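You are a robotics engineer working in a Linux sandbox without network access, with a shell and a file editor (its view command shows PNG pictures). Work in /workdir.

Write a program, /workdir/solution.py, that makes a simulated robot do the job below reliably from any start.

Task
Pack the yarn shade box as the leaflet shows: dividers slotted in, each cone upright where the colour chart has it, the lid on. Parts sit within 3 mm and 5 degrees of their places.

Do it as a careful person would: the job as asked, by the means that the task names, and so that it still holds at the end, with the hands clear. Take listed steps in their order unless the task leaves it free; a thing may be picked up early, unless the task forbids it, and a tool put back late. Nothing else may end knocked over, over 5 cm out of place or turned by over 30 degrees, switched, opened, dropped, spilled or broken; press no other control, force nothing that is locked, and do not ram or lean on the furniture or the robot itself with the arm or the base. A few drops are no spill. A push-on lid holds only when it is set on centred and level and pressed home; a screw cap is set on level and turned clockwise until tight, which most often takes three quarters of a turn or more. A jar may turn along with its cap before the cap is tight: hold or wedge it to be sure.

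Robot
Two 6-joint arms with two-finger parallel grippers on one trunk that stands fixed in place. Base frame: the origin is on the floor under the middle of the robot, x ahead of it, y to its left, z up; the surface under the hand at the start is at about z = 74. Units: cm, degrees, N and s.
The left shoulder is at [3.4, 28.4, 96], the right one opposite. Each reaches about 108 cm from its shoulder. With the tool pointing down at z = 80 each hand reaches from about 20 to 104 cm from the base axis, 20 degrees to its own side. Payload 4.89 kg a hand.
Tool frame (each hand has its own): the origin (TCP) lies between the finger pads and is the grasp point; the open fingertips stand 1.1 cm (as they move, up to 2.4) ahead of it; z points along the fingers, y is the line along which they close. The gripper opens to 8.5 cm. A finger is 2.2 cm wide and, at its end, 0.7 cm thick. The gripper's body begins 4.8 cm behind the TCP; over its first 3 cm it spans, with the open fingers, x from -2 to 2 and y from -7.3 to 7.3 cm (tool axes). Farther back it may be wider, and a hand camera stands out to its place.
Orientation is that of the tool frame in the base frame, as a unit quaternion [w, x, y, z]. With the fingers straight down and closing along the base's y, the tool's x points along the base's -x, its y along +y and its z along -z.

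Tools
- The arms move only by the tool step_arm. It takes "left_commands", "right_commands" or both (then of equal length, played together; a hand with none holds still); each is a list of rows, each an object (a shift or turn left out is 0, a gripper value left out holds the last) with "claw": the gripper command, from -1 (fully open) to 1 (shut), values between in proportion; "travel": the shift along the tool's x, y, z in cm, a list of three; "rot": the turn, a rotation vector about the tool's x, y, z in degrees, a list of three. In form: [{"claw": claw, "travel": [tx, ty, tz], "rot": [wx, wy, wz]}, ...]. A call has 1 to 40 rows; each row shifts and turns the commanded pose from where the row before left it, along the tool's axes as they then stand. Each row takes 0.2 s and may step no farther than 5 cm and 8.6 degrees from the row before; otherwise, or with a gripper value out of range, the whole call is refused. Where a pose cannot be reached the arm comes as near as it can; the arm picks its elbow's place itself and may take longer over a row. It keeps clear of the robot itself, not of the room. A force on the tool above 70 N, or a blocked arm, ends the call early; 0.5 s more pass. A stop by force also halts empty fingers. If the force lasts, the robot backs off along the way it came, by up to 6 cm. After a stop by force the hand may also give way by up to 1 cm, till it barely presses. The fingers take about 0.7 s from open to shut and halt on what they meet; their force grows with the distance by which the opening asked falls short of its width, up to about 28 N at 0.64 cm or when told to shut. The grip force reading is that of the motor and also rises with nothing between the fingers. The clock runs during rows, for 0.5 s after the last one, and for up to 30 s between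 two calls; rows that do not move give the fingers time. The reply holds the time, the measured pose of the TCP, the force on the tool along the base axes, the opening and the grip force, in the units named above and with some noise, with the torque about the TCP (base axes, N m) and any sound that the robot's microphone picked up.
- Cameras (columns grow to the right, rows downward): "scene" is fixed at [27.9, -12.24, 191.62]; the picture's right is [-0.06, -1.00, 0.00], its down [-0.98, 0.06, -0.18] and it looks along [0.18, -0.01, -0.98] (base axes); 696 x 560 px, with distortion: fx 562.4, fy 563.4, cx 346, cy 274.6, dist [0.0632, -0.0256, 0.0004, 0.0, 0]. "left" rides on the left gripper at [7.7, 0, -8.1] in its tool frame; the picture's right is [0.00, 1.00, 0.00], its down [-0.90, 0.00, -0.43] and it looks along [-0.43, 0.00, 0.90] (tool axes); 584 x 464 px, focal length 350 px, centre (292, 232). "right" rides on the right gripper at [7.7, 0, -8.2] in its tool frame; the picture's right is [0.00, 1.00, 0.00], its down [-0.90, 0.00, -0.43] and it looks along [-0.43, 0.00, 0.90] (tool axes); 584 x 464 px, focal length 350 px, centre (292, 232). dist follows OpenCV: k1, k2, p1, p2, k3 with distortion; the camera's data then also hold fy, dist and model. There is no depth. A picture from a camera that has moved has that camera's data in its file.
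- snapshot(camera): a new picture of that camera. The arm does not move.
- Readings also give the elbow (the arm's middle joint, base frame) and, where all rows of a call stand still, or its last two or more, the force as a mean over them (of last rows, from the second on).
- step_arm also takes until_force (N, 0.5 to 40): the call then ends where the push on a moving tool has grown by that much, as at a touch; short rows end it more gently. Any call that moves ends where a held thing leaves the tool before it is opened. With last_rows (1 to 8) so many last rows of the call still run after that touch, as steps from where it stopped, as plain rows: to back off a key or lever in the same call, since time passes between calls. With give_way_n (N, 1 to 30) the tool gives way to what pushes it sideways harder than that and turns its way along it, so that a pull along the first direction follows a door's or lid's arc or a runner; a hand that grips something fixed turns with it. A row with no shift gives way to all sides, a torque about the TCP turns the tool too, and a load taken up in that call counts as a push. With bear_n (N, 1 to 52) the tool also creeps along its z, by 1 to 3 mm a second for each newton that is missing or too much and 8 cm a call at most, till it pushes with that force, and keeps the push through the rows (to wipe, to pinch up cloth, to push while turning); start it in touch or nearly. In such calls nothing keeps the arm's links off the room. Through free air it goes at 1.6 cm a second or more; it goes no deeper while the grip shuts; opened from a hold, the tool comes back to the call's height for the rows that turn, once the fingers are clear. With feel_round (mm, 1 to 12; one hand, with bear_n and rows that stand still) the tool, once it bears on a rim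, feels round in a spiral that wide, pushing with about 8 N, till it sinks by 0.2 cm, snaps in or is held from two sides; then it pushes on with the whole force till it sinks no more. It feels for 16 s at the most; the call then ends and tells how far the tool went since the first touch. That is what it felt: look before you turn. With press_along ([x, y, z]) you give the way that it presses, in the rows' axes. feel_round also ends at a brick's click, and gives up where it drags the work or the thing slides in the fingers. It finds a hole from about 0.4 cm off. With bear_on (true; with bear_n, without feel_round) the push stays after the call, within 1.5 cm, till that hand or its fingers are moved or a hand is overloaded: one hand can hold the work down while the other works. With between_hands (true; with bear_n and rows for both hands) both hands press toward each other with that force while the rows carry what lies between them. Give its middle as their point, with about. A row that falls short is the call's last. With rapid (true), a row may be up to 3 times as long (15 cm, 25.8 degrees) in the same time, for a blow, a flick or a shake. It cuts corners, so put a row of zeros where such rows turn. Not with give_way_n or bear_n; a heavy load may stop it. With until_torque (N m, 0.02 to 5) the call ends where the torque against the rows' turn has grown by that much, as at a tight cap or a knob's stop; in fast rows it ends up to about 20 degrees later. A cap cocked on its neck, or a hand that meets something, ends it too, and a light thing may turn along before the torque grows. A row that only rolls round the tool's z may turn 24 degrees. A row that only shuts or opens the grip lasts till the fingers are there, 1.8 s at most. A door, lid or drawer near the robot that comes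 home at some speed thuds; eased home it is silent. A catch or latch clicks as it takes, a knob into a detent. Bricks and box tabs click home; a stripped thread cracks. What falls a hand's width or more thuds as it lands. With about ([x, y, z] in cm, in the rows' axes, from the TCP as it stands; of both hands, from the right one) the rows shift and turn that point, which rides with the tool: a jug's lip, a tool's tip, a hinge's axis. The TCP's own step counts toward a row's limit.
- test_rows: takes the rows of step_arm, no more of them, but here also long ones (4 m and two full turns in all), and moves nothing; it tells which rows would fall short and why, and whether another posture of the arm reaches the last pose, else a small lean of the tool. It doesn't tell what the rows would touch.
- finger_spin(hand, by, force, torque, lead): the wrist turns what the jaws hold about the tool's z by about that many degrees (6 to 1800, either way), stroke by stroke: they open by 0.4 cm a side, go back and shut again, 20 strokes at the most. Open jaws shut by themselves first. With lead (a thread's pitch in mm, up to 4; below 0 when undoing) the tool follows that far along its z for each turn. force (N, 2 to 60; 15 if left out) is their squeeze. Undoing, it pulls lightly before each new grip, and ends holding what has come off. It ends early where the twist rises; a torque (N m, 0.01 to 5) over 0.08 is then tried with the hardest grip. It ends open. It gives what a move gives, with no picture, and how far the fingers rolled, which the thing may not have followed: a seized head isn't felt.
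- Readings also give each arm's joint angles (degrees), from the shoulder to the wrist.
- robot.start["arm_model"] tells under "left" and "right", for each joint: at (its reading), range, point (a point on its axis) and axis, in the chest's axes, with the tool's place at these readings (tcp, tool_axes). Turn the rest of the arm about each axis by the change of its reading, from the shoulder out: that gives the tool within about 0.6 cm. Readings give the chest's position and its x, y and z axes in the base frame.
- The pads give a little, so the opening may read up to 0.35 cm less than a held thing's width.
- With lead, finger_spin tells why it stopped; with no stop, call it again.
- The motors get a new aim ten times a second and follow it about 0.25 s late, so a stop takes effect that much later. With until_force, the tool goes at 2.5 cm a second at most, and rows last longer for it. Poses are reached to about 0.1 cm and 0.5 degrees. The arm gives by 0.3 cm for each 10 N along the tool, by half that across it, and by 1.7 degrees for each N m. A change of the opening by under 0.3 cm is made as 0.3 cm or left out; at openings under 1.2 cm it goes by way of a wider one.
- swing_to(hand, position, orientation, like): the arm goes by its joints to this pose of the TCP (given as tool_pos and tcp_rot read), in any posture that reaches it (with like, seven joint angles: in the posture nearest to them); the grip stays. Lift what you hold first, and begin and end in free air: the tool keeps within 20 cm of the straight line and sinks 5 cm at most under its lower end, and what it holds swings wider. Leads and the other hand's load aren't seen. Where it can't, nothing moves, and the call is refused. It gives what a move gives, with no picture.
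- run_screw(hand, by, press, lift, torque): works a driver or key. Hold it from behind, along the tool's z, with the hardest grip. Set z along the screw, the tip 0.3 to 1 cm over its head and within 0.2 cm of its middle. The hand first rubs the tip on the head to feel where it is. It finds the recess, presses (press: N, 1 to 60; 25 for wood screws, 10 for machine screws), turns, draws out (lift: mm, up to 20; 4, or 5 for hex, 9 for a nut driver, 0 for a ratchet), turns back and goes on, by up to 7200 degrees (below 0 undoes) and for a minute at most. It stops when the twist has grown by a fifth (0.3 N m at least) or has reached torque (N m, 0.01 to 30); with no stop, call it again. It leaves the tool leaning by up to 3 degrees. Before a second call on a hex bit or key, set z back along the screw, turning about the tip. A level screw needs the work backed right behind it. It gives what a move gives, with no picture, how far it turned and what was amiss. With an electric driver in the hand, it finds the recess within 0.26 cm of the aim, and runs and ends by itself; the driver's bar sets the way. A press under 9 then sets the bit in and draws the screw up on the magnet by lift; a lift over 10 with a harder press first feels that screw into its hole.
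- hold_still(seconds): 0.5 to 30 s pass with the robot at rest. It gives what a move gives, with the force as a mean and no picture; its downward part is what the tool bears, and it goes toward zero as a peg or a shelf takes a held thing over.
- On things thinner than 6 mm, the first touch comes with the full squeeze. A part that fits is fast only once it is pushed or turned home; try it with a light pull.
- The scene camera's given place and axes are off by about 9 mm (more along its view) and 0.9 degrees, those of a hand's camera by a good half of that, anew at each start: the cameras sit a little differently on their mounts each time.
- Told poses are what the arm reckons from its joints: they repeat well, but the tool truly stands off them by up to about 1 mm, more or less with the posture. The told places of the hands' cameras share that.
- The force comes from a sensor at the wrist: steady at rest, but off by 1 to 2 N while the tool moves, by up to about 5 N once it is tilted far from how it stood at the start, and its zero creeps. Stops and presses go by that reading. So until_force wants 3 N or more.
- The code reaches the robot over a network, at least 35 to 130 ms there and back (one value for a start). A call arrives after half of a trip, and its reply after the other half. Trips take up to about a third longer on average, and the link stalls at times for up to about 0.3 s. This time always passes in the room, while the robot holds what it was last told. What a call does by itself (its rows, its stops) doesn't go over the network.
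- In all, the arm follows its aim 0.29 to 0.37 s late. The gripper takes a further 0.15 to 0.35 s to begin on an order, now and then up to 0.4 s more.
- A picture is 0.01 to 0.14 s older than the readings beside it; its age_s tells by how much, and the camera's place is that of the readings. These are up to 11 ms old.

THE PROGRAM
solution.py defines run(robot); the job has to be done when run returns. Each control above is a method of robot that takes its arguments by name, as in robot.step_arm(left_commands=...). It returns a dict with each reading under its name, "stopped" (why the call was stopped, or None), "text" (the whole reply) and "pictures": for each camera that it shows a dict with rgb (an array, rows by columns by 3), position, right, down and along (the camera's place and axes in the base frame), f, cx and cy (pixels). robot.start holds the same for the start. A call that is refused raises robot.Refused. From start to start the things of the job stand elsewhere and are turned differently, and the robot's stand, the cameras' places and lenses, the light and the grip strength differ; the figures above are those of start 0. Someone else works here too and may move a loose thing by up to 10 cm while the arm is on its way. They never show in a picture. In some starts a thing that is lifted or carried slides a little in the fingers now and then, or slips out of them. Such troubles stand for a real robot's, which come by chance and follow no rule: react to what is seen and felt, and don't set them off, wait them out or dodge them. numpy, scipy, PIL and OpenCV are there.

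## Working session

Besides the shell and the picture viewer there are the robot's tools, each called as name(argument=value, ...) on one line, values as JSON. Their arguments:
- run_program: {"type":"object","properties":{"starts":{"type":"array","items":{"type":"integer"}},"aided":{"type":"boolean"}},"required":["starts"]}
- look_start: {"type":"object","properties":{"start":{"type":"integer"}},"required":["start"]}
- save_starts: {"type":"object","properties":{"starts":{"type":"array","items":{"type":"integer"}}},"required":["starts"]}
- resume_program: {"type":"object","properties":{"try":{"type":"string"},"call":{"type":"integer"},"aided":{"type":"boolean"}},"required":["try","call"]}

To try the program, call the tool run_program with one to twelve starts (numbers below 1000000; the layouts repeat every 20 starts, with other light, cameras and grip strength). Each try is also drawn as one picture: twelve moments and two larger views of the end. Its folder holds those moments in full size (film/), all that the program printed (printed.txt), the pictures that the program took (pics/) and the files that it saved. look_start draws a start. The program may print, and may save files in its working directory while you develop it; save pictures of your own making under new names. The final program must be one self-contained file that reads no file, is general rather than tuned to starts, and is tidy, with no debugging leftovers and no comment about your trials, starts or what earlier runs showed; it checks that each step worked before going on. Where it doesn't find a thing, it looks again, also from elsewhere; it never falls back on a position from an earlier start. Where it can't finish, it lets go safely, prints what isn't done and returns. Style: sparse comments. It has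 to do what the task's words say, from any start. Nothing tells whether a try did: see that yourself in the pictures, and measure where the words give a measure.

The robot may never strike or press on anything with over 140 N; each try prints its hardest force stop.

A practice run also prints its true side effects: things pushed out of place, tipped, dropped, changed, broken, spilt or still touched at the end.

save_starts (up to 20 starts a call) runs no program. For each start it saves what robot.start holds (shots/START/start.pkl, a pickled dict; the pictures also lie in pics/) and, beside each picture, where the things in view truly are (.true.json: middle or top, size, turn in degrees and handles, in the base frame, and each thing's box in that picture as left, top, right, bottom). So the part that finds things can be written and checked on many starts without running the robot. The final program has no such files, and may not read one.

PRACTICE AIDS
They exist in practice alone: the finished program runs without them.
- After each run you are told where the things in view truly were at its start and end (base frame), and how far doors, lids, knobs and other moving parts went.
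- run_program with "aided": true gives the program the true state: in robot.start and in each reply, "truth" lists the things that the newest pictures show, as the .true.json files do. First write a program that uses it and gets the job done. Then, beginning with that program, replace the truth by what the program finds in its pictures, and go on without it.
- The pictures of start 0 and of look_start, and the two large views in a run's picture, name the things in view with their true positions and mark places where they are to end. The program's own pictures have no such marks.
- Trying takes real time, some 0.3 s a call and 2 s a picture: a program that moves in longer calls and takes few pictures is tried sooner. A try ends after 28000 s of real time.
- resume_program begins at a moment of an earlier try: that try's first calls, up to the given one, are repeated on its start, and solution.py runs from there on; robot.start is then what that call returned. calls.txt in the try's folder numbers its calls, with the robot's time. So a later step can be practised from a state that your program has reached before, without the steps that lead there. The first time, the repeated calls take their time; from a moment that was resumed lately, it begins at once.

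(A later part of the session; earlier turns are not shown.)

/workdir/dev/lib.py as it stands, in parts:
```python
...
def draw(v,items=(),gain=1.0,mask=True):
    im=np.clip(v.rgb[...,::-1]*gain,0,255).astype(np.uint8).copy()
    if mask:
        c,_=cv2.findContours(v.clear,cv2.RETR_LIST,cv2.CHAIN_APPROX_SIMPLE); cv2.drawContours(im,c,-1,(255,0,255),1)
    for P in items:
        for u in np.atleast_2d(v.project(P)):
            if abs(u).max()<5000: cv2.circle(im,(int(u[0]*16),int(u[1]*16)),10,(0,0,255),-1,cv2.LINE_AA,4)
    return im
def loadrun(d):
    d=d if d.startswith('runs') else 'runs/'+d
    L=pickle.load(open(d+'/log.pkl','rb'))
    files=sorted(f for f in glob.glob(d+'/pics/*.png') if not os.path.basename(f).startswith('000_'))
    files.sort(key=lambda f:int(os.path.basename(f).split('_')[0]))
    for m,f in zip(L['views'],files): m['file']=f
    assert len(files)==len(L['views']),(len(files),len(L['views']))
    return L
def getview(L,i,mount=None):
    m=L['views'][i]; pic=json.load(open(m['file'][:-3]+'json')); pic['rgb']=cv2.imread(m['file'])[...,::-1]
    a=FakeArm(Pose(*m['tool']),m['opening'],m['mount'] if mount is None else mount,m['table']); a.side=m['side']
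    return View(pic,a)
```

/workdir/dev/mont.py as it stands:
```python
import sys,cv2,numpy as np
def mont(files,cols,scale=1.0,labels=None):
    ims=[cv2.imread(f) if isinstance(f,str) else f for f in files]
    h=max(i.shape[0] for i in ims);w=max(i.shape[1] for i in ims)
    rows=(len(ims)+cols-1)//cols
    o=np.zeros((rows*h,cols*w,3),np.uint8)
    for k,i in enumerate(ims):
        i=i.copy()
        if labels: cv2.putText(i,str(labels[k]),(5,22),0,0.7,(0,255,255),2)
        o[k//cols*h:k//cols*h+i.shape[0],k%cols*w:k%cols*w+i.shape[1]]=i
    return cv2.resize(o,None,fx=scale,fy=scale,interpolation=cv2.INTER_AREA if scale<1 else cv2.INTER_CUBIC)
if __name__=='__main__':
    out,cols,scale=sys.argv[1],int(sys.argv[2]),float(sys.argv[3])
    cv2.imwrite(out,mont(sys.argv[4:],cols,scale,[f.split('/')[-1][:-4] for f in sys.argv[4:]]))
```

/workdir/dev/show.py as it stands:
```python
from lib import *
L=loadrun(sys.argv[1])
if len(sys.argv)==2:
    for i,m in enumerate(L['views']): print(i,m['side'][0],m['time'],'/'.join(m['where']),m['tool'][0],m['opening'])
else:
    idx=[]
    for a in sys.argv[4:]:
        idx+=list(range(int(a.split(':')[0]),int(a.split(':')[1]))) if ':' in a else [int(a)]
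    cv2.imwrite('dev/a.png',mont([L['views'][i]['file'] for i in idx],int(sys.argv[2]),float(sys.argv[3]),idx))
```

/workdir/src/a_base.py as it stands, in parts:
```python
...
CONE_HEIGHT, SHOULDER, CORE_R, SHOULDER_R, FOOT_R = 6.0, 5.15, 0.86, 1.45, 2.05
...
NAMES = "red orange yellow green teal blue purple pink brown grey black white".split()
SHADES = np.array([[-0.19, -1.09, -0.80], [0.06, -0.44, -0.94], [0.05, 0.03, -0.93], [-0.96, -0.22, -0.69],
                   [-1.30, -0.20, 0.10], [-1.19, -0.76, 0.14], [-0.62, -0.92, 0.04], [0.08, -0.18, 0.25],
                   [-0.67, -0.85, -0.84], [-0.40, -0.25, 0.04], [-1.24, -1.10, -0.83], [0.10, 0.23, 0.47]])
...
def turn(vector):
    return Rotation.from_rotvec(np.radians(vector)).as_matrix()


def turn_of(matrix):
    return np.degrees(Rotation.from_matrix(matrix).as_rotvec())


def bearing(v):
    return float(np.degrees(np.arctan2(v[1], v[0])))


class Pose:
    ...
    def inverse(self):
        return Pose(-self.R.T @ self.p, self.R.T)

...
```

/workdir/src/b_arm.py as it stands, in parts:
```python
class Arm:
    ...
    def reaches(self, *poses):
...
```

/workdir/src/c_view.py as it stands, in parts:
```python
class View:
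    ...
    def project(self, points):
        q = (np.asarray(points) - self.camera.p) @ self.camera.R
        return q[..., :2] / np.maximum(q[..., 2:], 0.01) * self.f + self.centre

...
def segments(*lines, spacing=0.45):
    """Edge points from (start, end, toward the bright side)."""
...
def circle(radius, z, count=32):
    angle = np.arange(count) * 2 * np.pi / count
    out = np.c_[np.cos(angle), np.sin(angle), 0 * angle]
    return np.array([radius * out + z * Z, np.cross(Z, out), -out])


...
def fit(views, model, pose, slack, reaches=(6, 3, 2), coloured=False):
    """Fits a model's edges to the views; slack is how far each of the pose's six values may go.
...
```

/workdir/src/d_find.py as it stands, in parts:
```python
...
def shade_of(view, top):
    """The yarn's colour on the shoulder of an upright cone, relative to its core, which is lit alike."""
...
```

View /workdir/runs/006_start0/film.png

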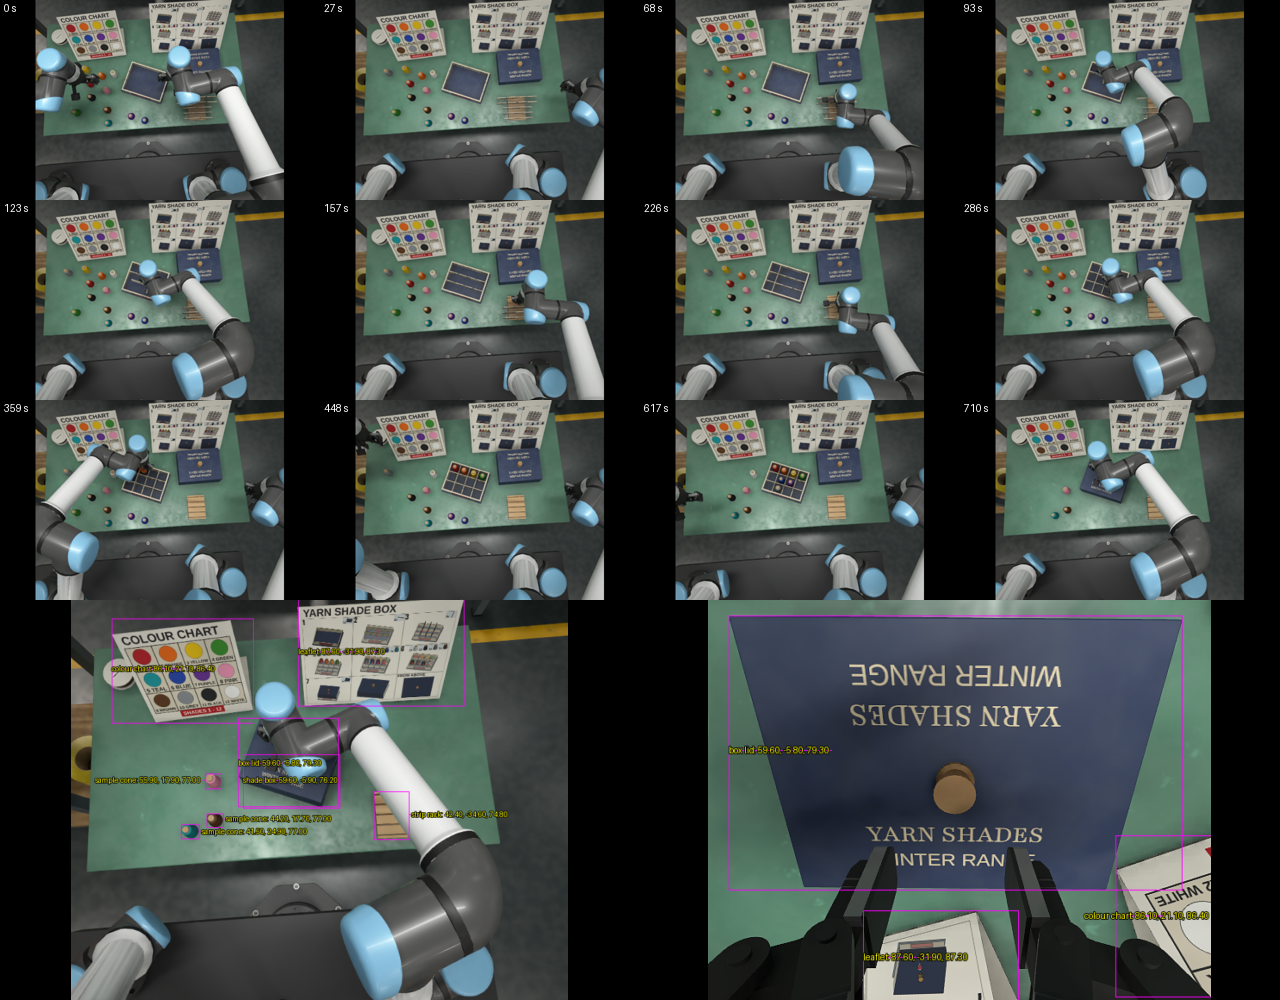

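```bash
cd /workdir && cut -c1-260 runs/006_start0/log.txt | tail -22; echo; cut -c1-200 runs/006_start1/log.txt | grep -v '!!.*TOUCH' | grep -v '  disc' | grep -v 'wiggle\|hover' | cut -c1-150 | head -150; python3 dev/show.py 006_start0 | cut -c1-100 | awk '{print $1,$2,$3,$4}' | tr '\n' ';' | cut -c1-6000
```

```text
  width 3.17 [ 0.4   0.4   0.5  -0.06  0.06  0.02]
  in hand [-0.029 -0.057  0.013] 0.88 3.17
  box [ 0.029 -0.011  0.026] 0.04 0.99 4
   !! 634.2 left TOUCH ["TOUCH"] [53.14 -6.48 80.82] 3.17
  down TOUCH [-0.058 -0.005 -0.02 ] [ 0.3   0.3   1.1  -0.01  0.05  0.  ]
  placed [-0.062 -0.055  0.   ] 0.78 637.6
white [65.78  13.296 79.837] [-0.002  0.059  0.   ] 0.88 0.59 [-14.356   0.      0.   ]
  width 3.12 [ 0.3   0.3   0.6  -0.03  0.07  0.01]
  in hand [-0.057 -0.023  0.042] 0.78 3.12
  box [-0.021 -0.001  0.012] -0.03 0.99 4
   !! 654.4 left TOUCH ["TOUCH"] [ 51.1  -11.71  80.86] 3.12
  down TOUCH [-0.     0.002 -0.01 ] [ 0.    0.5   0.6  -0.05  0.02  0.01]
  placed [-0.288  0.184  0.   ] 0.5 657.7
  box [-0.03   0.012  0.143] 0.07 1.0 4
knob [ 66.352 -37.755  82.914]
lid [ 65.507 -37.753  73.964] 90.85179503140417
knob [-0.056  0.086  0.   ] 0.3125
width 2.55 [-0.8   0.4  -0.1  -0.22 -0.11 -0.04]
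weight [-0.1  -0.2  -2.3   0.01 -0.02 -0.02]
lid in hand [0. 0. 0.] [ 0. -0. -0.] 0.0
   !! 701.9 right TOUCH ["TOUCH"] [59.59 -5.76 85.14] 2.55
lid down TOUCH [-0.03   0.041  0.89 ] [-0.8   0.8  -0.2  -0.05  0.04 -0.01]

left calibrated [ 0.866 -0.231  0.75   0.013 -0.249  0.431] [67.67  5.35 73.95] 93.1 0.98 -1.0
right calibrated [-0.024  0.002 -0.466 -0.002 -0.078 -0.198] [67.69  5.37 73.92] -86.87 0.99 1.0
cards [(23.2, array([ 59.99, -22.55,  78.12]), 81.61), (23.2, array([ 62.96, -22.97,  78.12]), 81.61), (16.6, array([ 51.06, -21.28,  78.12]), 81.61),
card [ 59.962 -22.545  78.121] 81.65 near [-0. -0.  0.] -0.04 0.99
held [ 0.     0.002 -0.   ] -0.43 0.94 0.018826564238321145
  box [ 0.027 -0.019 -0.019] 0.01 0.97 3
   probe None [-0.03 -0.   -3.33] [ 0.13 -0.05  0.13] [-0.5 -0.   0. ] [-0.02  0.06  0.01] 80.4
   probe None [-0.01 -0.   -3.02] [ 0.13 -0.05  0.13] [-0.3 -0.3 -0.4] [-0.05  0.04  0.  ] 81.7
   down TOUCH [-0.04 -0.05  0.05] [ 0.13 -0.05  0.13] [-0.2 -0.5 -1. ] [-0.05  0.09 -0.02] 84.1
card [ 62.921 -22.993  78.121] 81.5 near [0.    0.019 0.   ] -0.0 0.99
held [ 0.     0.037 -0.   ] -0.3 0.97 -0.026528827762477444
  box [-0.046  0.035 -0.018] -0.06 0.99 3
   probe None [-0.02 -0.06 -3.39] [-0.04 -0.53  0.21] [ 0.8  0.7 -1.5] [ 0.08 -0.18 -0.02] 120.5
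   probe None [-0.03 -0.05 -3.09] [-0.13 -0.29  0.21] [ 0.2  1.2 -0.4] [ 0.07 -0.07 -0.03] 123.0
   down TOUCH [-0.03 -0.05  0.04] [0.02 0.2  0.2 ] [ 0.6  0.3 -0.8] [ 0.04 -0.07 -0.01] 125.3
card [ 51.038 -21.212  78.121] 81.49 near [0.    0.023 0.   ] -0.01 1.0
held [0.    0.026 0.   ] 0.18 0.94 -0.1329712235257874
  box [-0.012  0.029  0.003] -0.15 0.99 2
held [-0.    -0.005 -0.   ] -0.04 0.94 -0.00470963315932839
  box [ 0.004 -0.017  0.008] -0.01 1.0 2
held [0.    0.006 0.   ] 0.05 0.94 -0.002889121111708766
  box [ 0.008 -0.021 -0.003] 0.04 0.99 2
   probe None [ 0.   -0.01 -3.38] [-0.    0.    0.08] [-0.1 -0.2 -0.2] [-0.01  0.02 -0.01] 179.5
   probe None [-0.01 -0.03 -3.06] [-0.    0.11  0.08] [ 0.4 -0.4  0.4] [-0.04 -0.   -0.01] 180.8
   down TOUCH [ 0.02 -0.02  0.02] [-0.    0.    0.08] [ 0.5 -0.4 -0.5] [-0.04 -0.1  -0.01] 183.2
card [ 54.021 -21.682  78.121] 81.41 near [0.    0.047 0.   ] 0.02 1.0
held [-0.     0.032  0.   ] -0.11 0.94 -0.1331222507351856
  box [0.027 0.    0.006] -0.05 0.94 3
   probe None [ 0.09  0.04 -3.36] [ 0.26  0.45 -0.07] [-0.3  0.1  0. ] [ 0.01  0.05 -0.02] 219.9
   probe None [ 0.05  0.05 -3.05] [ 0.26  0.45 -0.07] [-0.5 -0.2 -0. ] [-0.04  0.07 -0.01] 221.2
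   down TOUCH [0.02 0.07 0.04] [ 0.27  0.22 -0.07] [-0.2  0.2 -1.1] [ 0.   -0.01 -0.02] 223.8
card [ 56.982 -22.119  78.121] 81.46 near [0.   0.01 0.  ] -0.02 1.0
held [-0.    -0.001  0.   ] 0.2 0.94 -0.11479134946849705
  box [0.01  0.009 0.003] -0.02 0.91 2
held [ 0.  0. -0.] -0.01 0.94 -0.11311709371543092
  box [ 0.001 -0.     0.002] -0.02 0.91 2
held [ 0.     0.004 -0.   ] 0.03 0.94 -0.1138921599416847
  box [-0.004  0.     0.012] -0.02 0.94 2
   probe None [ 0.03  0.01 -3.34] [-0.07 -0.02  0.03] [-0.2  0.2 -0.2] [ 0.03  0.02 -0.01] 280.8
   probe None [ 0.07  0.   -3.14] [-0.07 -0.02  0.03] [-0.4 -0.2 -1.1] [-0.03  0.07 -0.01] 282.0
   down None [-0.01 -0.    0.01] [-0.07 -0.02  0.03] [ 0.5 -0.5 -7.2] [ 0.03  0.3  -0.01] 285.7
red [81.222 36.592 79.952] [-0.025  0.005  0.   ] 0.97 0.07 [5.828 0.    0.   ]
  width 3.15 [-0.2  -0.5   0.5   0.08  0.    0.02]
  in hand [ 0.008  0.021 -0.019] 0.88 3.15
  box [ 0.015 -0.007  0.042] 0.01 0.99 4
  down TOUCH [ 0.093  0.013 -0.01 ] [-0.2  -0.2   0.4   0.03 -0.02  0.01]
  placed [0.091 0.02  0.   ] 0.94 325.7
orange [59.781 39.841 79.952] [-0.052  0.032  0.   ] 0.88 0.3 [11.697  0.     0.   ]
  width 3.12 [-0.1  -0.5   0.8   0.11  0.    0.02]
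  in hand [ 0.041  0.014 -0.038] 0.84 3.12
  box [-0.005 -0.     0.012] 0.0 0.99 4
  down TOUCH [-0.017  0.013 -0.02 ] [ 0.3  -0.1   0.5   0.02  0.05  0.01]
  placed [-0.045  0.006  0.   ] 0.78 346.6
yellow [83.316 23.494 79.952] [-0.065  0.017  0.   ] 0.94 0.18 [-4.035  0.     0.   ]
  width 3.15 [-0.3   0.2   0.4  -0.02 -0.04  0.02]
  in hand [-0.029 -0.081 -0.012] 0.94 3.15
  box [ 0.004 -0.007  0.005] -0.01 0.99 4
  down TOUCH [-0.001 -0.024 -0.01 ] [-0.6  -0.9   1.1   0.16 -0.1   0.02]
  placed [ 0.054 -0.122  0.   ] 0.56 366.0
green [52.504 11.282 79.952] [-0.025  0.073  0.   ] 0.72 0.13 [-19.935   0.      0.   ]
  width 3.15 [-0.3  -0.1  -0.5   0.   -0.03  0.02]
  in hand [ 0.014  0.004 -0.014] 0.84 3.15
  box [0.019 0.002 0.005] 0.01 0.98 4
  down TOUCH [-0.071 -0.031  0.02 ] [-0.5   0.4   0.4  -0.03 -0.07  0.01]
  placed [-0.074 -0.019  0.   ] 0.91 386.1
teal [70.953 34.268 79.952] [-0.043 -0.001  0.   ] 0.94 0.39 [4.692 0.    0.   ]
  width 3.15 [ 0.   -0.6   0.1   0.08  0.02  0.03]
  in hand [-0.017  0.023 -0.011] 0.94 3.15
  box [-0.017  0.003  0.004] 0.01 0.99 4
  down TOUCH [ 0.114 -0.025 -0.01 ] [-0.1   1.    1.   -0.13 -0.01 -0.02]
  placed [0.087 0.005 0.   ] 0.84 406.9
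blue [56.247 26.603 79.952] [0.075 0.028 0.   ] 0.44 0.11 [-2.692  0.     0.   ]
TROUBLE the cone has moved 409.2
blue [56.197 26.622 79.952] [0.128 0.05  0.   ] 0.44 0.12 [-2.673  0.     0.   ]
TROUBLE the cone has moved 417.9
blue [56.229 26.636 79.952] [ 0.09  -0.014  0.   ] 0.47 0.11 [-2.655  0.     0.   ]
TROUBLE the cone has moved 426.8
purple [89.047  3.307 79.952] [-0.014  0.009  0.   ] 0.91 0.34 [-16.81  -8.    -0.  ]
  width 3.09 [ 0.    0.5   0.1  -0.07  0.03  0.03]
  in hand [-0.015 -0.02   0.014] 0.94 3.09
  box [ 0.008 -0.004  0.002] -0.01 0.99 4
  down TOUCH [-0.071 -0.034 -0.01 ] [ 0.1  -0.2   0.    0.01 -0.04  0.03]
  placed [-0.066 -0.046  0.   ] 0.78 457.7
pink [69.176 47.713 79.952] [-0.011 -0.015  0.   ] 0.81 0.15 [17.008  0.     0.   ]
  width 3.12 [-0.1  -0.4   0.7   0.06  0.01  0.02]
  in hand [-0.061  0.078  0.019] 0.94 3.12
  box [-0.017  0.004  0.001] 0.0 0.98 4
  down TOUCH [-0.067 -0.018  0.   ] [ 0.2   0.4   0.7  -0.07  0.01  0.  ]
  placed [0.082 0.005 0.   ] 0.5 479.1
brown [67.829 26.216 79.952] [0.037 0.012 0.   ] 0.62 0.68 [-2.547  0.     0.   ]
TROUBLE the cone has moved 482.0
brown [67.861 26.214 79.952] [0.094 0.017 0.   ] 0.47 0.62 [-2.548  0.     0.   ]
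TROUBLE the cone has moved 491.5
brown [67.836 26.229 79.952] [0.101 0.012 0.   ] 0.44 0.62 [-2.536  0.     0.   ]
TROUBLE the cone has moved 501.0
grey [82.088 46.345 79.952] [-0.019  0.019  0.   ] 1.0 0.07 [13.103  0.     0.   ]
  width 3.12 [-0.4   0.2  -0.3  -0.05 -0.06  0.02]
  in hand [-0.004  0.16  -0.029] 0.94 3.12
  box [-0.009 -0.015  0.015] 0.01 0.99 4
  down TOUCH [-0.046  0.063 -0.01 ] [ 0.3  -0.6   1.    0.05  0.01 -0.02]
  placed [-0.008  0.185  0.   ] 0.75 525.7
black [48.973 36.36  79.952] [0.02  0.019 0.   ] 0.78 0.11 [10.002  0.     0.   ]
  width 3.12 [-0.2   0.   -0.2   0.   -0.01  0.01]
  in hand [ 0.008 -0.004 -0.016] 0.88 3.12
  box [0.015 0.004 0.008] -0.03 0.98 4
  down TOUCH [-0.028  0.001 -0.01 ] [ 1.1   0.4   0.9  -0.06  0.12 -0.01]
  placed [-0.     0.022  0.   ] 0.88 546.0
white [48.419 22.824 79.952] [ 0.021 -0.008  0.   ] 0.78 0.04 [-8.083  0.     0.   ]
  width 3.15 [-0.2  -0.3  -0.5   0.06  0.    0.02]
  in hand [ 0.014  0.023 -0.015] 0.91 3.15
  box [ 0.011 -0.005  0.006] 0.03 0.98 4
  down TOUCH [ 0.035 -0.019 -0.   ] [0.5  0.   0.9  0.02 0.08 0.  ]
  placed [-0.04   0.011  0.   ] 0.78 566.2
  box [-0.025  0.044 -0.014] -0.04 1.0 4
knob [ 80.346 -24.414  82.871]
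lid [ 80.34  -24.402  73.921] 110.77737915625968
knob [-0.036 -0.003  0.   ] 1.0
width 2.55 [-0.5   0.4  -0.2  -0.19 -0.06  0.04]
weight [-0.3  -0.2  -2.5   0.03 -0.01 -0.01]
lid in hand [0.002 0.06  0.007] [ 0.088  0.031 -0.011] 1.0
lid down TOUCH [-0.023 -0.016  0.   ] [ 0.5   0.1   2.2   0.03 -0.07  0.04]
0 l 5.4 inspect/survey_box/prepare;1 l 9.9 inspect/prepare/run;2 l 13.8 inspect/prepare/run;3 l 16.4 inspect/prepare/run;4 l 18.9 inspect/prepare/run;5 l 22.7 inspect/prepare/run;6 r 31.1 inspect/survey_box/prepare;7 r 35.5 inspect/prepare/run;8 r 38.2 inspect/prepare/run;9 r 41.6 inspect/prepare/run;10 r 44.2 inspect/prepare/run;11 r 48.1 inspect/prepare/run;12 r 52.8 inspect/locate_card/take_card;13 r 56.5 inspect/locate_card/take_card;14 r 61.6 take_card/insert_card/attempt;15 r 77.0 insert_card/attempt/run;16 r 99.8 inspect/insert_card/attempt;17 r 102.8 inspect/locate_card/take_card;18 r 108.0 take_card/insert_card/attempt;19 r 123.1 insert_card/attempt/run;20 r 147.6 inspect/insert_card/attempt;21 r 150.7 inspect/locate_card/take_card;22 r 153.5 inspect/locate_card/take_card;23 r 157.3 inspect/locate_card/take_card;24 r 162.5 take_card/insert_card/attempt;25 r 175.5 insert_card/attempt/run;26 r 179.5 inspect/survey_box/insert_card;27 r 183.2 insert_card/attempt/run;28 r 187.2 inspect/survey_box/insert_card;29 r 190.9 insert_card/attempt/run;30 r 194.9 inspect/survey_box/insert_card;31 r 216.8 inspect/insert_card/attempt;32 r 220.3 inspect/locate_card/take_card;33 r 225.5 take_card/insert_card/attempt;34 r 237.2 insert_card/attempt/run;35 r 256.8 inspect/insert_card/attempt;36 r 260.3 inspect/locate_card/take_card;37 r 264.0 inspect/locate_card/take_card;38 r 268.1 inspect/locate_card/take_card;39 r 273.3 take_card/insert_card/attempt;40 r 286.0 insert_card/attempt/run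;41 r 311.0 inspect/insert_card/attempt;42 l 317.9 inspect/locate_cone/pack_cone;43 l 320.9 pack_cone/attempt/run;44 l 331.2 pack_cone/attempt/run;45 l 339.6 pack_cone/attempt/run;46 l 344.1 inspect/locate_cone/pack_cone;47 l 347.4 pack_cone/attempt/run;48 l 356.8 pack_cone/attempt/run;49 l 365.2 pack_cone/attempt/run;50 l 368.3 pack_cone/attempt/run;51 l 378.6 pack_cone/attempt/run;52 l 387.0 pack_cone/attempt/run;53 l 391.0 pack_cone/attempt/run;54 l 401.2 pack_cone/attempt/run;55 l 409.3 pack_cone/attempt/run;56 l 414.3 inspect/locate_cone/pack_cone;57 l 417.3 inspect/locate_cone/pack_cone;58 l 420.6 inspect/locate_cone/pack_cone;59 l 423.6 inspect/locate_cone/pack_cone;60 l 426.4 inspect/locate_cone/pack_cone;61 l 429.6 inspect/locate_cone/pack_cone;62 l 434.0 inspect/locate_cone/pack_cone;63 l 437.6 inspect/locate_cone/pack_cone;64 l 437.6 attempt/run/run;65 l 441.4 attempt/run/run;66 l 444.7 inspect/locate_cone/pack_cone;67 l 447.8 inspect/locate_cone/pack_cone;68 l 451.0 inspect/locate_cone/pack_cone;69 l 454.0 inspect/locate_cone/pack_cone;70 l 456.8 inspect/locate_cone/pack_cone;71 l 460.0 inspect/locate_cone/pack_cone;72 l 464.4 inspect/locate_cone/pack_cone;73 l 468.1 inspect/locate_cone/pack_cone;74 l 468.1 attempt/run/run;75 l 471.8 attempt/run/run;76 l 475.2 inspect/locate_cone/pack_cone;77 l 478.2 pack_cone/attempt/run;78 l 483.8 attempt/run/run;79 l 487.8 attempt/run/run;80 l 490.6 pack_cone/attempt/run;81 l 499.8 pack_cone/attempt/run;82 l 506.9 pack_cone/attempt/run;83 l 509.5 pack_cone/attempt/run;84 l 519.2 pack_cone/attempt/run;85 l 526.5 pack_cone/attempt/run;86 l 529.3 pack_cone/attempt/run;87 l 529.3 attempt/run/run;88 l 533.0 attempt/run/run;89 l 535.5 inspect/locate_cone/pack_cone;90 l 538.6 pack_cone/attempt/run;91 l 538.6 attempt/run/run;92 l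 542.4 attempt/run/run;93 l 545.0 inspect/locate_cone/pack_cone;94 l 548.0 pack_cone/attempt/run;95 l 548.0 attempt/run/run;96 l 551.8 attempt/run/run;97 l 555.1 pack_cone/attempt/run;98 l 555.1 attempt/run/run;99 l 558.9 attempt/run/run;100 l 561.8 inspect/locate_cone/pack_cone;101 l 564.9 pack_cone/attempt/run;102 l 564.9 attempt/run/run;103 l 568.9 attempt/run/run;104 l 571.2 inspect/locate_cone/pack_cone;105 l 574.3 pack_cone/attempt/run;106 l 574.3 attempt/run/run;107 l 577.8 attempt/run/run;108 l 581.0 pack_cone/attempt/run;109 l 591.2 pack_cone/attempt/run;110 l 599.3 pack_cone/attempt/run;111 l 602.3 pack_cone/attempt/run;112 l 602.3 attempt/run/run;113 l 606.0 attempt/run/run;114 l 608.2 inspect/locate_cone/pack_cone;115 l 611.1 pack_cone/attempt/run;116 l 611.1 attempt/run/run;117 l 614.8 attempt/run/run;118 l 617.0 inspect/locate_cone/pack_cone;119 l 619.8 pack_cone/attempt/run;120 l 629.4 pack_cone/attempt/run;121 l 637.6 pack_cone/attempt/run;122 l 640.4 pack_cone/attempt/run;123 l 649.4 pack_cone/attempt/run;124 l 657.7 pack_cone/attempt/run;125 r 666.8 inspect/close_box/attempt;126 r 670.0 inspect/locate_lid/close_box;127 r 672.4 inspect/locate_lid/close_box;128 r 674.8 close_box/attempt/run;129 r 680.0 close_box/attempt/run;130 r 689.1 close_box/attempt/run;131 l 692.6 inspect/close_box/attempt;132 l 692.6 close_box/attempt/run;133 l 692.6 close_box/attempt/run;134 l 692.6 close_box/attempt/run;
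```

```bash
cd /workdir && tail -12 runs/006_start0/calls.txt | cut -c1-220; cat runs/006_start0/printed.txt | tail -5 | cut -c1-200; python3 dev/show.py 006_start0 4 0.8 43 86 97 111 122 45 124 77 128 130 132 133
```

```text
412 695.7 s step_arm
413 697.0 s step_arm
414 698.3 s step_arm
415 699.5 s step_arm
416 699.6 s snapshot
417 701.9 s step_arm
418 702.0 s snapshot
419 703.6 s step_arm
420 705.3 s step_arm
421 706.2 s step_arm
422 706.3 s snapshot
423 710.0 s step_arm
lid down stopped in row 8 (right hand): the force on the tool changed by as much as was asked; the commanded pose now lies on the row's line, as far along as the tool got [-0.03   0.041  0.89 ] [-0.8 
```

View /workdir/dev/a.png

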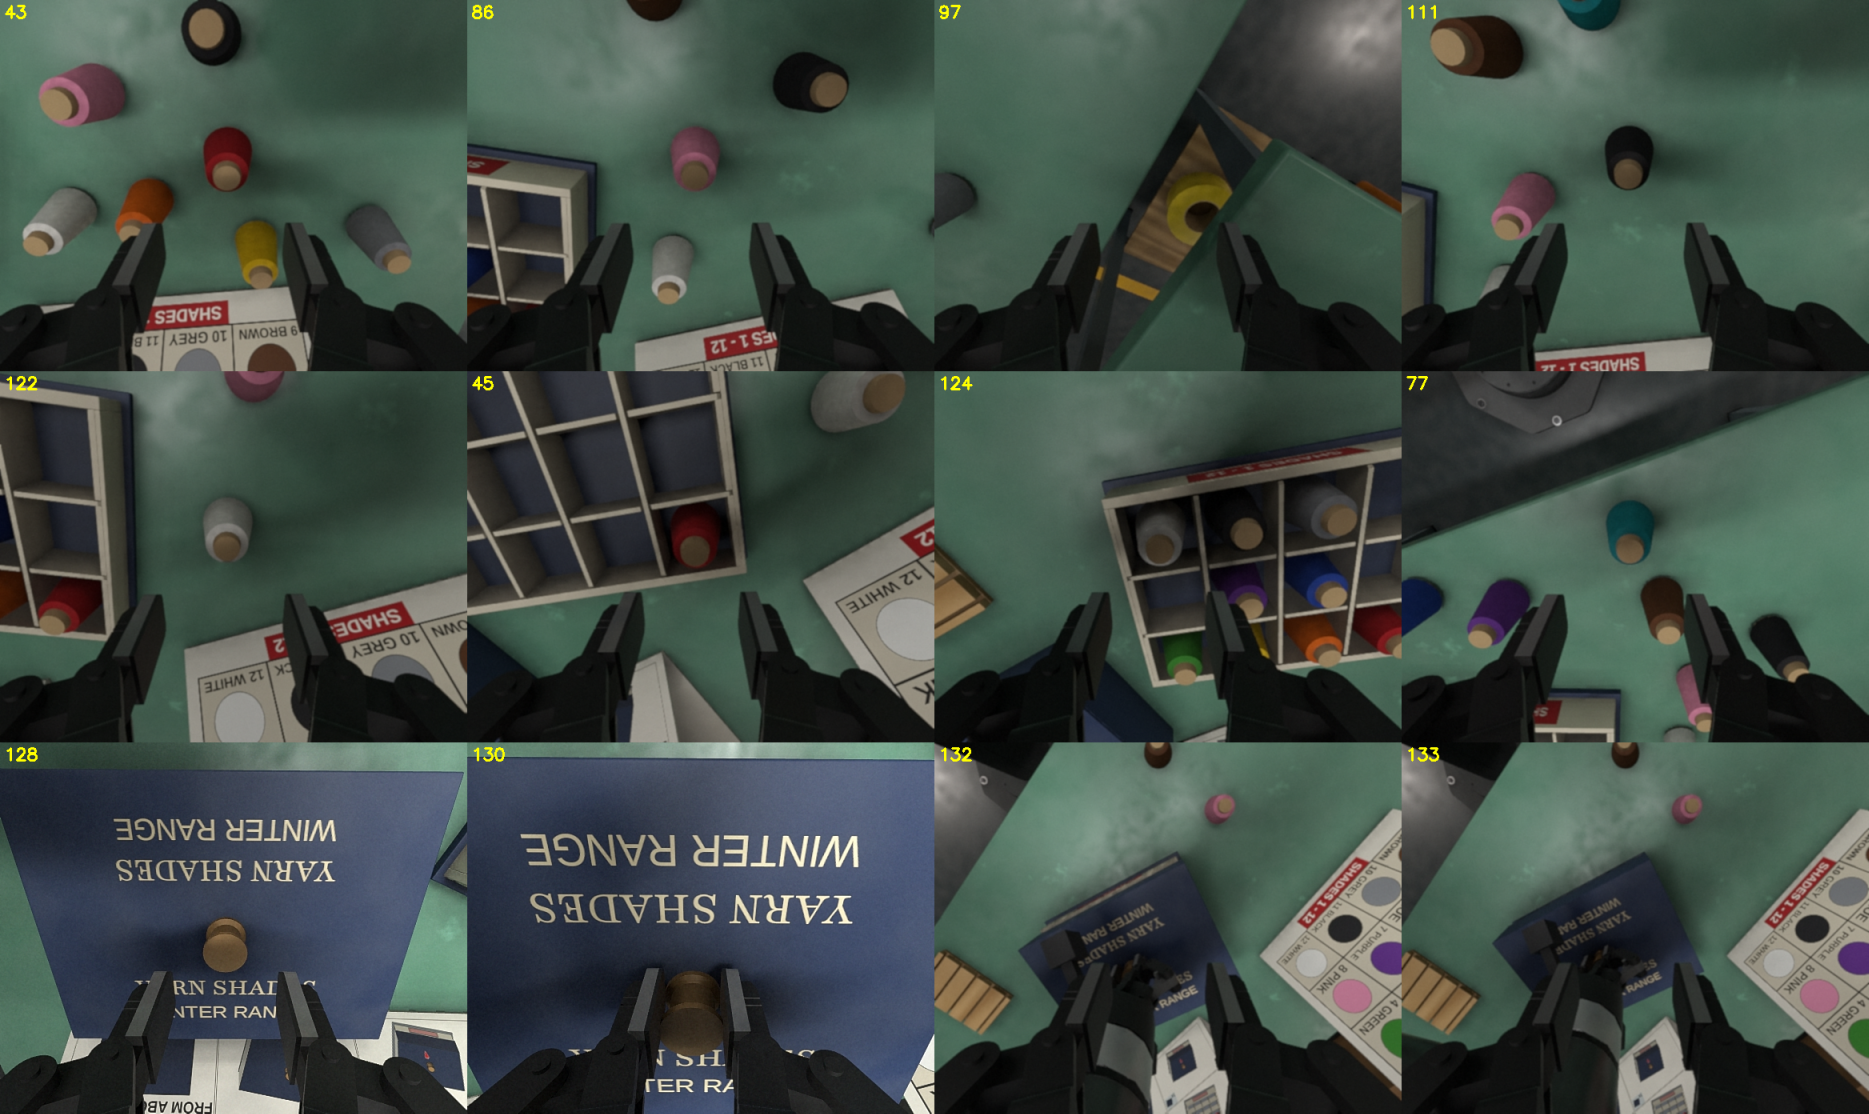

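```bash
cd /workdir && python3 - <<'E'
import pickle,collections
for r in ('006_start0','006_start1'):
    L=pickle.load(open(f'runs/{r}/log.pkl','rb'))
    c=collections.Counter()
    for k in L['calls']:
        for l in k['text'].split('\n'):
            c[l.split(':')[0][:60]]+=1
    print(c)
    if r.endswith('0'):
        for k in L['calls'][-3:-1]: print(k['text'])
        print({a:b for a,b in L['calls'][-2].items() if a not in('text','truth')})
        print(L['views'][-1]['truth'])
E
```

```text
Counter({'time': 288, 'left_tool_pos': 288, 'left_tcp_rot': 288, 'left_force': 288, 'left_moment': 288, 'left_grip_width': 288, 'left_grip_force': 288, 'left_joint angles': 288, 'left_elbow': 288, 'right_tool_pos': 288, 'right_tcp_rot': 288, 'right_force': 288, 'right_moment': 288, 'right_grip_width': 288, 'right_grip_force': 288, 'right_joint angles': 288, 'right_elbow': 288, 'chest position': 288, 'chest axes': 288, "left joints allow a turn about the tool's z of": 150, "right joints allow a turn about the tool's z of": 138, 'left_mean force': 75, 'right_mean force': 75, 'stopped in row 5 (left hand)': 7, 'stopped in row 9 (right hand)': 4, 'right hand out of reach, approached as far as the arm can': 2, 'left hand out of reach, approached as far as the arm can': 1, 'stopped in row 8 (right hand)': 1})
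time: 705.3
left_tool_pos: [56.45, 4.37, 110.99]
left_tcp_rot: [-0.063, 0.415, 0.907, 0.031]
left_force: [0.6, 0.3, 1.0]
left_moment: [-0.05, 0.11, 0.01]
left_grip_width: 4.21
left_grip_force: 0.1
left_joint angles: [25.7, 21.8, 0.0, 67.2, 81.6, 93.4, -23.1]
left_elbow: [19.9, 34.5, 135.49]
right_tool_pos: [59.63, -5.82, 92.69]
right_tcp_rot: [-0.001, 0.187, 0.982, 0.0]
right_force: [-0.1, -0.3, -0.1]
right_moment: [0.02, -0.03, -0.02]
right_grip_width: 4.47
right_grip_force: 0.0
right_joint angles: [22.0, 25.4, 0.0, 91.1, 116.5, 90.0, 43.6]
right_elbow: [22.58, -34.5, 134.4]
right hand out of reach, approached as far as the arm can: row 5 (row 5: the arm would meet the other arm; short by 0.4 cm and 0.0 degrees)
right joints allow a turn about the tool's z of: [130.0, -210.0]
chest position: [0.02, 0.01, 96.02]
chest axes: [[1.0, 0.0, 0.0], [0.0, 1.0, 0.0], [0.0, 0.0, 1.0]]
time: 706.2
left_tool_pos: [56.44, 4.37, 110.99]
left_tcp_rot: [-0.063, 0.415, 0.907, 0.031]
left_force: [0.8, 0.5, 0.8]
left_moment: [-0.08, 0.14, 0.03]
left_grip_width: 4.21
left_grip_force: 0.0
left_joint angles: [25.7, 21.8, 0.0, 67.2, 81.6, 93.4, -23.1]
left_elbow: [19.9, 34.5, 135.49]
right_tool_pos: [59.63, -5.82, 92.68]
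right_tcp_rot: [-0.001, 0.187, 0.982, 0.0]
right_force: [-0.2, -0.3, -0.3]
right_moment: [0.03, -0.05, -0.01]
right_grip_width: 4.47
right_grip_force: 0.1
right_joint angles: [22.0, 25.4, 0.0, 91.1, 116.5, 90.0, 43.6]
right_elbow: [22.58, -34.5, 134.4]
right hand out of reach, approached as far as the arm can: row 1 (row 1: the arm would meet the other arm; short by 0.8 cm and 0.0 degrees)
right joints allow a turn about the tool's z of: [130.0, -210.0]
chest position: [0.02, 0.01, 96.02]
chest axes: [[1.0, 0.0, 0.0], [0.0, 1.0, 0.0], [0.0, 0.0, 1.0]]
{'stopped': None, 'time': 706.2, 'left_tool_pos': [56.44, 4.37, 110.99], 'left_tcp_rot': [-0.063, 0.415, 0.907, 0.031], 'left_force': [0.8, 0.5, 0.8], 'left_moment': [-0.08, 0.14, 0.03], 'left_grip_width': 4.21, 'left_grip_force': 0.0, 'left_joint angles': [25.7, 21.8, 0.0, 67.2, 81.6, 93.4, -23.1], 'left_elbow': [19.9, 34.5, 135.49], 'right_tool_pos': [59.63, -5.82, 92.68], 'right_tcp_rot': [-0.001, 0.187, 0.982, 0.0], 'right_force': [-0.2, -0.3, -0.3], 'right_moment': [0.03, -0.05, -0.01], 'right_grip_width': 4.47, 'right_grip_force': 0.1, 'right_joint angles': [22.0, 25.4, 0.0, 91.1, 116.5, 90.0, 43.6], 'right_elbow': [22.58, -34.5, 134.4], 'right hand out of reach, approached as far as the arm can': 'row 1 (row 1: the arm would meet the other arm; short by 0.8 cm and 0.0 degrees)', "right joints allow a turn about the tool's z of": [130.0, -210.0], 'chest position': [0.02, 0.01, 96.02], 'chest axes': [[1.0, 0.0, 0.0], [0.0, 1.0, 0.0], [0.0, 0.0, 1.0]]}
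[{'name': 'shade box', 'centre': [59.6, -5.9, 76.2], 'size': [25.1, 19.4, 4.4], 'yaw': -112.0, 'tilt': 0, 'foot_top_z': [74.0, 78.4]}, {'name': 'long divider', 'centre': [62.3, -6.9, 76.6], 'size': [23.2, 0.3, 3.6], 'yaw': 68.0, 'tilt': 0, 'foot_top_z': [74.8, 78.4]}, {'name': 'long divider', 'centre': [57.0, -4.8, 76.6], 'size': [23.2, 0.3, 3.6], 'yaw': 68.0, 'tilt': 0, 'foot_top_z': [74.8, 78.4]}, {'name': 'short divider', 'centre': [57.6, -11.2, 76.6], 'size': [16.6, 0.3, 3.6], 'yaw': -22.0, 'tilt': 0, 'foot_top_z': [74.8, 78.4]}, {'name': 'short divider', 'centre': [61.7, -0.6, 76.6], 'size': [16.6, 0.3, 3.6], 'yaw': -22.0, 'tilt': 0, 'foot_top_z': [74.8, 78.4]}, {'name': 'short divider', 'centre': [59.6, -5.9, 76.6], 'size': [16.6, 0.3, 3.6], 'yaw': -22.0, 'tilt': 0, 'foot_top_z': [74.8, 78.4]}, {'name': 'sample cone', 'centre': [68.1, 0.0, 77.8], 'size': [4.1, 4.1, 6.0], 'yaw': -16.0, 'tilt': 0, 'foot_top_z': [74.8, 80.8]}, {'name': 'sample cone', 'centre': [65.9, -5.3, 77.8], 'size': [4.1, 4.1, 6.0], 'yaw': 85.0, 'tilt': 0, 'foot_top_z': [74.8, 80.8]}, {'name': 'sample cone', 'centre': [63.8, -10.8, 77.8], 'size': [4.1, 4.1, 6.0], 'yaw': 94.0, 'tilt': 0, 'foot_top_z': [74.8, 80.8]}, {'name': 'sample cone', 'centre': [61.6, -15.9, 77.8], 'size': [4.1, 4.1, 6.0], 'yaw': 79.0, 'tilt': 0, 'foot_top_z': [74.8, 80.8]}, {'name': 'sample cone', 'centre': [41.5, 24.9, 77.0], 'size': [4.1, 4.1, 6.0], 'yaw': -145.0, 'tilt': 0, 'foot_top_z': [74.0, 80.0]}, {'name': 'sample cone', 'centre': [60.5, -3.3, 77.8], 'size': [4.1, 4.1, 6.0], 'yaw': 94.0, 'tilt': 0, 'foot_top_z': [74.8, 80.8]}, {'name': 'sample cone', 'centre': [58.3, -8.6, 77.8], 'size': [4.1, 4.1, 6.0], 'yaw': -165.0, 'tilt': 0, 'foot_top_z': [74.8, 80.8]}, {'name': 'sample cone', 'centre': [55.9, 17.9, 77.0], 'size':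 [4.1, 4.1, 6.0], 'yaw': -26.0, 'tilt': 0, 'foot_top_z': [74.0, 80.0]}, {'name': 'sample cone', 'centre': [44.2, 17.7, 77.0], 'size': [4.1, 4.1, 6.0], 'yaw': -75.0, 'tilt': 0, 'foot_top_z': [74.0, 80.0]}, {'name': 'sample cone', 'centre': [53.1, -6.4, 77.8], 'size': [4.1, 4.1, 6.0], 'yaw': 128.0, 'tilt': 0, 'foot_top_z': [74.8, 80.8]}]
Counter({'time': 258, 'left_tool_pos': 258, 'left_tcp_rot': 258, 'left_force': 258, 'left_moment': 258, 'left_grip_width': 258, 'left_grip_force': 258, 'left_joint angles': 258, 'left_elbow': 258, 'right_tool_pos': 258, 'right_tcp_rot': 258, 'right_force': 258, 'right_moment': 258, 'right_grip_width': 258, 'right_grip_force': 258, 'right_joint angles': 258, 'right_elbow': 258, 'chest position': 258, 'chest axes': 258, "right joints allow a turn about the tool's z of": 131, "left joints allow a turn about the tool's z of": 127, 'left_mean force': 66, 'right_mean force': 66, 'stopped in row 5 (left hand)': 10, 'stopped in row 9 (right hand)': 4, 'left hand out of reach, approached as far as the arm can': 1, 'stopped in row 10 (right hand)': 1, 'right hand out of reach, approached as far as the arm can': 1})
```

```bash
cd /workdir && python3 - <<'E'
p='/workdir/src/d_find.py'; s=open(p).read()
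s+='''

def outline(eye, top, bottom):
    """The outline of a frustum about z, seen from the eye; its ends are given as (radius, z)."""
    upper, lower = circle(*top), circle(*bottom)
    normal = np.cross(upper[1], upper[0] - lower[0])
    front = ((eye - upper[0]) * normal).sum(1) > 0
    parts = [upper[:, front != (eye[2] > top[1])], lower[:, front != (eye[2] < bottom[1])]]
    flare = (bottom[0] - top[0]) / (top[1] - bottom[1])
    cosine = (top[0] + flare * (top[1] - eye[2])) / max(np.hypot(*eye[:2]), 1e-6)
    for side in (-1, 1) if abs(cosine) < 1 else ():
        out = turn((bearing(eye) + side * np.degrees(np.arccos(cosine))) * Z) @ X
        parts.append(segments((top[0] * out + top[1] * Z, bottom[0] * out + bottom[1] * Z, -out), spacing=0.3))
    return np.concatenate(parts, axis=1)


def cone_edges(view, cone, depth):
    """The outlines of a cone's core and yarn, down to that depth below its top, where its frame lies."""
    eye, step = cone.inverse()(view.camera.p), SHOULDER - CONE_HEIGHT
    parts = [outline(eye, (CORE_R, 0), (CORE_R, step)), outline(eye, (SHOULDER_R, step), (FOOT_R, -CONE_HEIGHT))]
    near, far = (0, 1) if eye[2] > step else (1, 0)
    hull = cv2.convexHull(np.float32(view.project(cone(parts[near][0]))))
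    parts[far] = parts[far][:, [cv2.pointPolygonTest(hull, tuple(pixel), True) < -2
                                for pixel in view.project(cone(parts[far][0]))]]
    edges = np.concatenate(parts, axis=1)
    return edges[:, edges[0][:, 2] >= -depth]


def fit_cone(view, cone, slack=(1, 1, 0, 0, 0, 0), reaches=(6, 3, 2), depth=CONE_HEIGHT):
    for stage in (reaches, reaches[-1:]):
        cone, share = fit([view], cone_edges(view, cone, depth), cone, slack, stage, coloured=True)
    return cone, share
'''
open(p,'w').write(s)
E
cat > dev/t4.py <<'E'
from lib import *
ims=[]
for run in sys.argv[1:]:
    L=loadrun(run)
    for i,m in enumerate(L['views']):
        if m['where'][0]!='pack_cone': continue
        v=getview(L,i)
        cs=[np.array(t['centre']) for t in m['truth'] if t['name']=='sample cone']
        if not cs: continue
        c=min(cs,key=lambda c:np.linalg.norm(c[:2]-v.tool.p[:2]))
        if np.linalg.norm(c[:2]-v.tool.p[:2])>2: continue
        top=c+[0,0,3+m['table']-74]
        kind='held' if c[2]>79 else 'box' if c[2]>77.4 else 'table'
        slack=(1,1,1,8,8,0) if kind=='held' else (1,1,0,0,0,0)
        depth=2.4 if kind=='box' else 6
        t=time.time()
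        p,sh=fit_cone(v,Pose(top+[0.1,-0.1,0]),slack,depth=depth)
        s=shade_of(v,p.p)
        d=np.linalg.norm(SHADES-s,axis=1) if s is not None else np.ones(12)
        print(i,kind,p.p-top,turn_of(p.R).round(1),round(sh,2),NAMES[d.argmin()],np.sort(d)[:2].round(2),round(time.time()-t,2))
        u=v.project(p.p-2*Z).astype(int)
        im=draw(v,[p(cone_edges(v,p,depth)[0])],1.5,False)
        im=cv2.copyMakeBorder(im,100,100,100,100,0)[u[1]:u[1]+200,u[0]+20:u[0]+180]
        ims.append(im)
cv2.imwrite('dev/a.png',mont(ims[:40],10,1.1))
E
cd dev && cd .. && python3 dev/t4.py 006_start0 006_start1
```

```text
43 table [-0.089 -0.016  0.   ] [0. 0. 0.] 0.78 red [0.27 0.64] 0.01
44 held [-0.141  0.064  0.136] [-1.7 -2.3 -0. ] 0.62 red [0.36 0.84] 0.02
45 box [-0.042 -0.058  0.   ] [0. 0. 0.] 0.58 red [0.29 0.71] 0.01
47 table [-0.062 -0.034  0.   ] [0. 0. 0.] 0.83 orange [0.21 0.38] 0.01
48 held [-0.007  0.016  0.029] [-1.2 -1.3 -0. ] 0.66 orange [0.37 0.51] 0.02
49 box [-0.104 -0.034  0.   ] [0. 0. 0.] 0.75 yellow [0.4  0.41] 0.01
50 table [-0.044  0.015  0.   ] [0. 0. 0.] 0.76 yellow [0.12 0.53] 0.01
51 held [-0.011 -0.085 -0.003] [-1.5 -1.  -0. ] 0.65 yellow [0.42 0.78] 0.02
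52 box [-0.057 -0.093  0.   ] [0. 0. 0.] 0.86 yellow [0.35 0.74] 0.01
53 table [ 0.018 -0.021  0.   ] [0. 0. 0.] 0.79 green [0.32 0.74] 0.01
54 held [-0.255  0.154  0.185] [-2. -3.  0.] 0.67 green [0.26 0.93] 0.02
55 box [-0.032  0.013  0.   ] [0. 0. 0.] 0.75 green [0.1  0.81] 0.01
77 table [-0.014 -0.067  0.   ] [0. 0. 0.] 0.75 teal [0.33 0.59] 0.01
80 table [-0.022 -0.044  0.   ] [0. 0. 0.] 0.8 blue [0.09 0.55] 0.01
81 held [-0.267  0.015  0.167] [-1.1 -3.9 -0. ] 0.7 blue [0.53 0.67] 0.02
82 box [ 0.004 -0.031  0.   ] [0. 0. 0.] 0.62 blue [0.23 0.58] 0.01
83 table [-0.056  0.01   0.   ] [0. 0. 0.] 0.82 purple [0.03 0.6 ] 0.01
84 held [-0.25   0.1    0.191] [-1.9 -3.2 -0. ] 0.66 purple [0.39 0.78] 0.02
85 box [-0.025 -0.031  0.   ] [0. 0. 0.] 0.6 purple [0.2  0.63] 0.01
86 table [-0.072 -0.06   0.   ] [0. 0. 0.] 0.75 white [0.31 0.45] 0.01
90 table [-0.062 -0.069  0.   ] [0. 0. 0.] 0.72 white [0.3  0.39] 0.01
94 table [-0.059 -0.072  0.   ] [0. 0. 0.] 0.77 white [0.31 0.48] 0.01
101 table [-0.043 -0.055  0.   ] [0. 0. 0.] 0.78 brown [0.13 0.49] 0.01
105 table [-0.02  -0.047  0.   ] [0. 0. 0.] 0.78 brown [0.13 0.48] 0.01
108 table [ 0.044 -0.048  0.   ] [0. 0. 0.] 0.6 grey [0.08 0.48] 0.01
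109 held [ 0.019 -0.053 -0.024] [-1.3 -1.  -0. ] 0.64 grey [0.27 0.39] 0.02
110 box [-0.068 -0.02   0.   ] [0. 0. 0.] 0.75 grey [0.05 0.5 ] 0.01
111 table [-0.016 -0.099  0.   ] [0. 0. 0.] 0.76 brown [0.46 0.46] 0.01
115 table [-0.007 -0.092  0.   ] [0. 0. 0.] 0.75 black [0.43 0.45] 0.01
119 table [-0.023 -0.07   0.   ] [0. 0. 0.] 0.75 black [0.41 0.45] 0.01
45 table [-0.044 -0.007  0.   ] [0. 0. 0.] 0.79 red [0.08 0.57] 0.01
46 held [ 0.028  0.059 -0.044] [-1.6 -1.9 -0. ] 0.69 red [0.58 0.63] 0.02
47 box [-0.046  0.024  0.   ] [0. 0. 0.] 0.73 red [0.16 0.63] 0.01
48 table [0.003 0.066 0.   ] [0. 0. 0.] 0.85 orange [0.31 0.38] 0.01
49 held [0.048 0.049 0.024] [-1.7 -1.9 -0. ] 0.65 yellow [0.54 0.68] 0.02
50 box [0.009 0.03  0.   ] [0. 0. 0.] 0.8 orange [0.16 0.43] 0.01
51 table [0.049 0.008 0.   ] [0. 0. 0.] 0.75 yellow [0.18 0.52] 0.01
52 held [0.002 0.042 0.023] [-1.5 -1.4 -0. ] 0.66 yellow [0.74 1.12] 0.02
53 box [0.015 0.03  0.   ] [0. 0. 0.] 0.74 yellow [0.28 0.66] 0.01
54 table [0.058 0.049 0.   ] [0. 0. 0.] 0.8 green [0.15 0.81] 0.01
55 held [-0.217  0.13   0.224] [-2.1 -3.8  0. ] 0.65 grey [0.7 0.7] 0.02
56 box [-0.04  -0.007  0.   ] [0. 0. 0.] 0.79 green [0.27 0.78] 0.01
57 table [-0.008 -0.037  0.   ] [0. 0. 0.] 0.79 teal [0.38 0.85] 0.01
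58 held [-0.034  0.068  0.035] [-1.8 -1.9 -0. ] 0.67 teal [0.74 1.15] 0.02
59 box [-0.032  0.023  0.   ] [0. 0. 0.] 0.74 teal [0.33 0.82] 0.01
60 table [-0.039  0.033  0.   ] [0. 0. 0.] 0.8 blue [0.18 0.52] 0.01
64 table [-0.032  0.067  0.   ] [0. 0. 0.] 0.79 blue [0.13 0.55] 0.01
68 table [-0.039  0.029  0.   ] [0. 0. 0.] 0.78 blue [0.15 0.53] 0.01
74 table [0.016 0.012 0.   ] [0. 0. 0.] 0.79 purple [0.34 0.55] 0.01
75 held [ 0.209 -0.041 -0.104] [-1.8 -1.2 -0. ] 0.67 purple [0.21 0.62] 0.01
76 box [-0.014 -0.033  0.   ] [0. 0. 0.] 0.8 purple [0.41 0.54] 0.01
77 table [-0.05  -0.006  0.   ] [0. 0. 0.] 0.77 pink [0.15 0.36] 0.01
78 held [ 0.036 -0.003 -0.04 ] [-1.7 -1.2 -0. ] 0.7 white [0.53 0.8 ] 0.01
79 box [ 0.001 -0.01   0.   ] [0. 0. 0.] 0.86 pink [0.17 0.36] 0.01
80 table [-0.018  0.04   0.   ] [0. 0. 0.] 0.79 grey [0.54 0.58] 0.01
84 table [0.    0.049 0.   ] [0. 0. 0.] 0.78 grey [0.56 0.57] 0.01
88 table [-0.009  0.043  0.   ] [0. 0. 0.] 0.8 orange [0.56 0.59] 0.01
91 table [-0.023  0.053  0.   ] [0. 0. 0.] 0.7 grey [0.06 0.49] 0.01
92 held [0.02  0.054 0.004] [-1.9 -1.5 -0. ] 0.66 white [0.11 0.46] 0.01
93 box [-0.028  0.028  0.   ] [0. 0. 0.] 0.77 pink [0.31 0.33] 0.01
```

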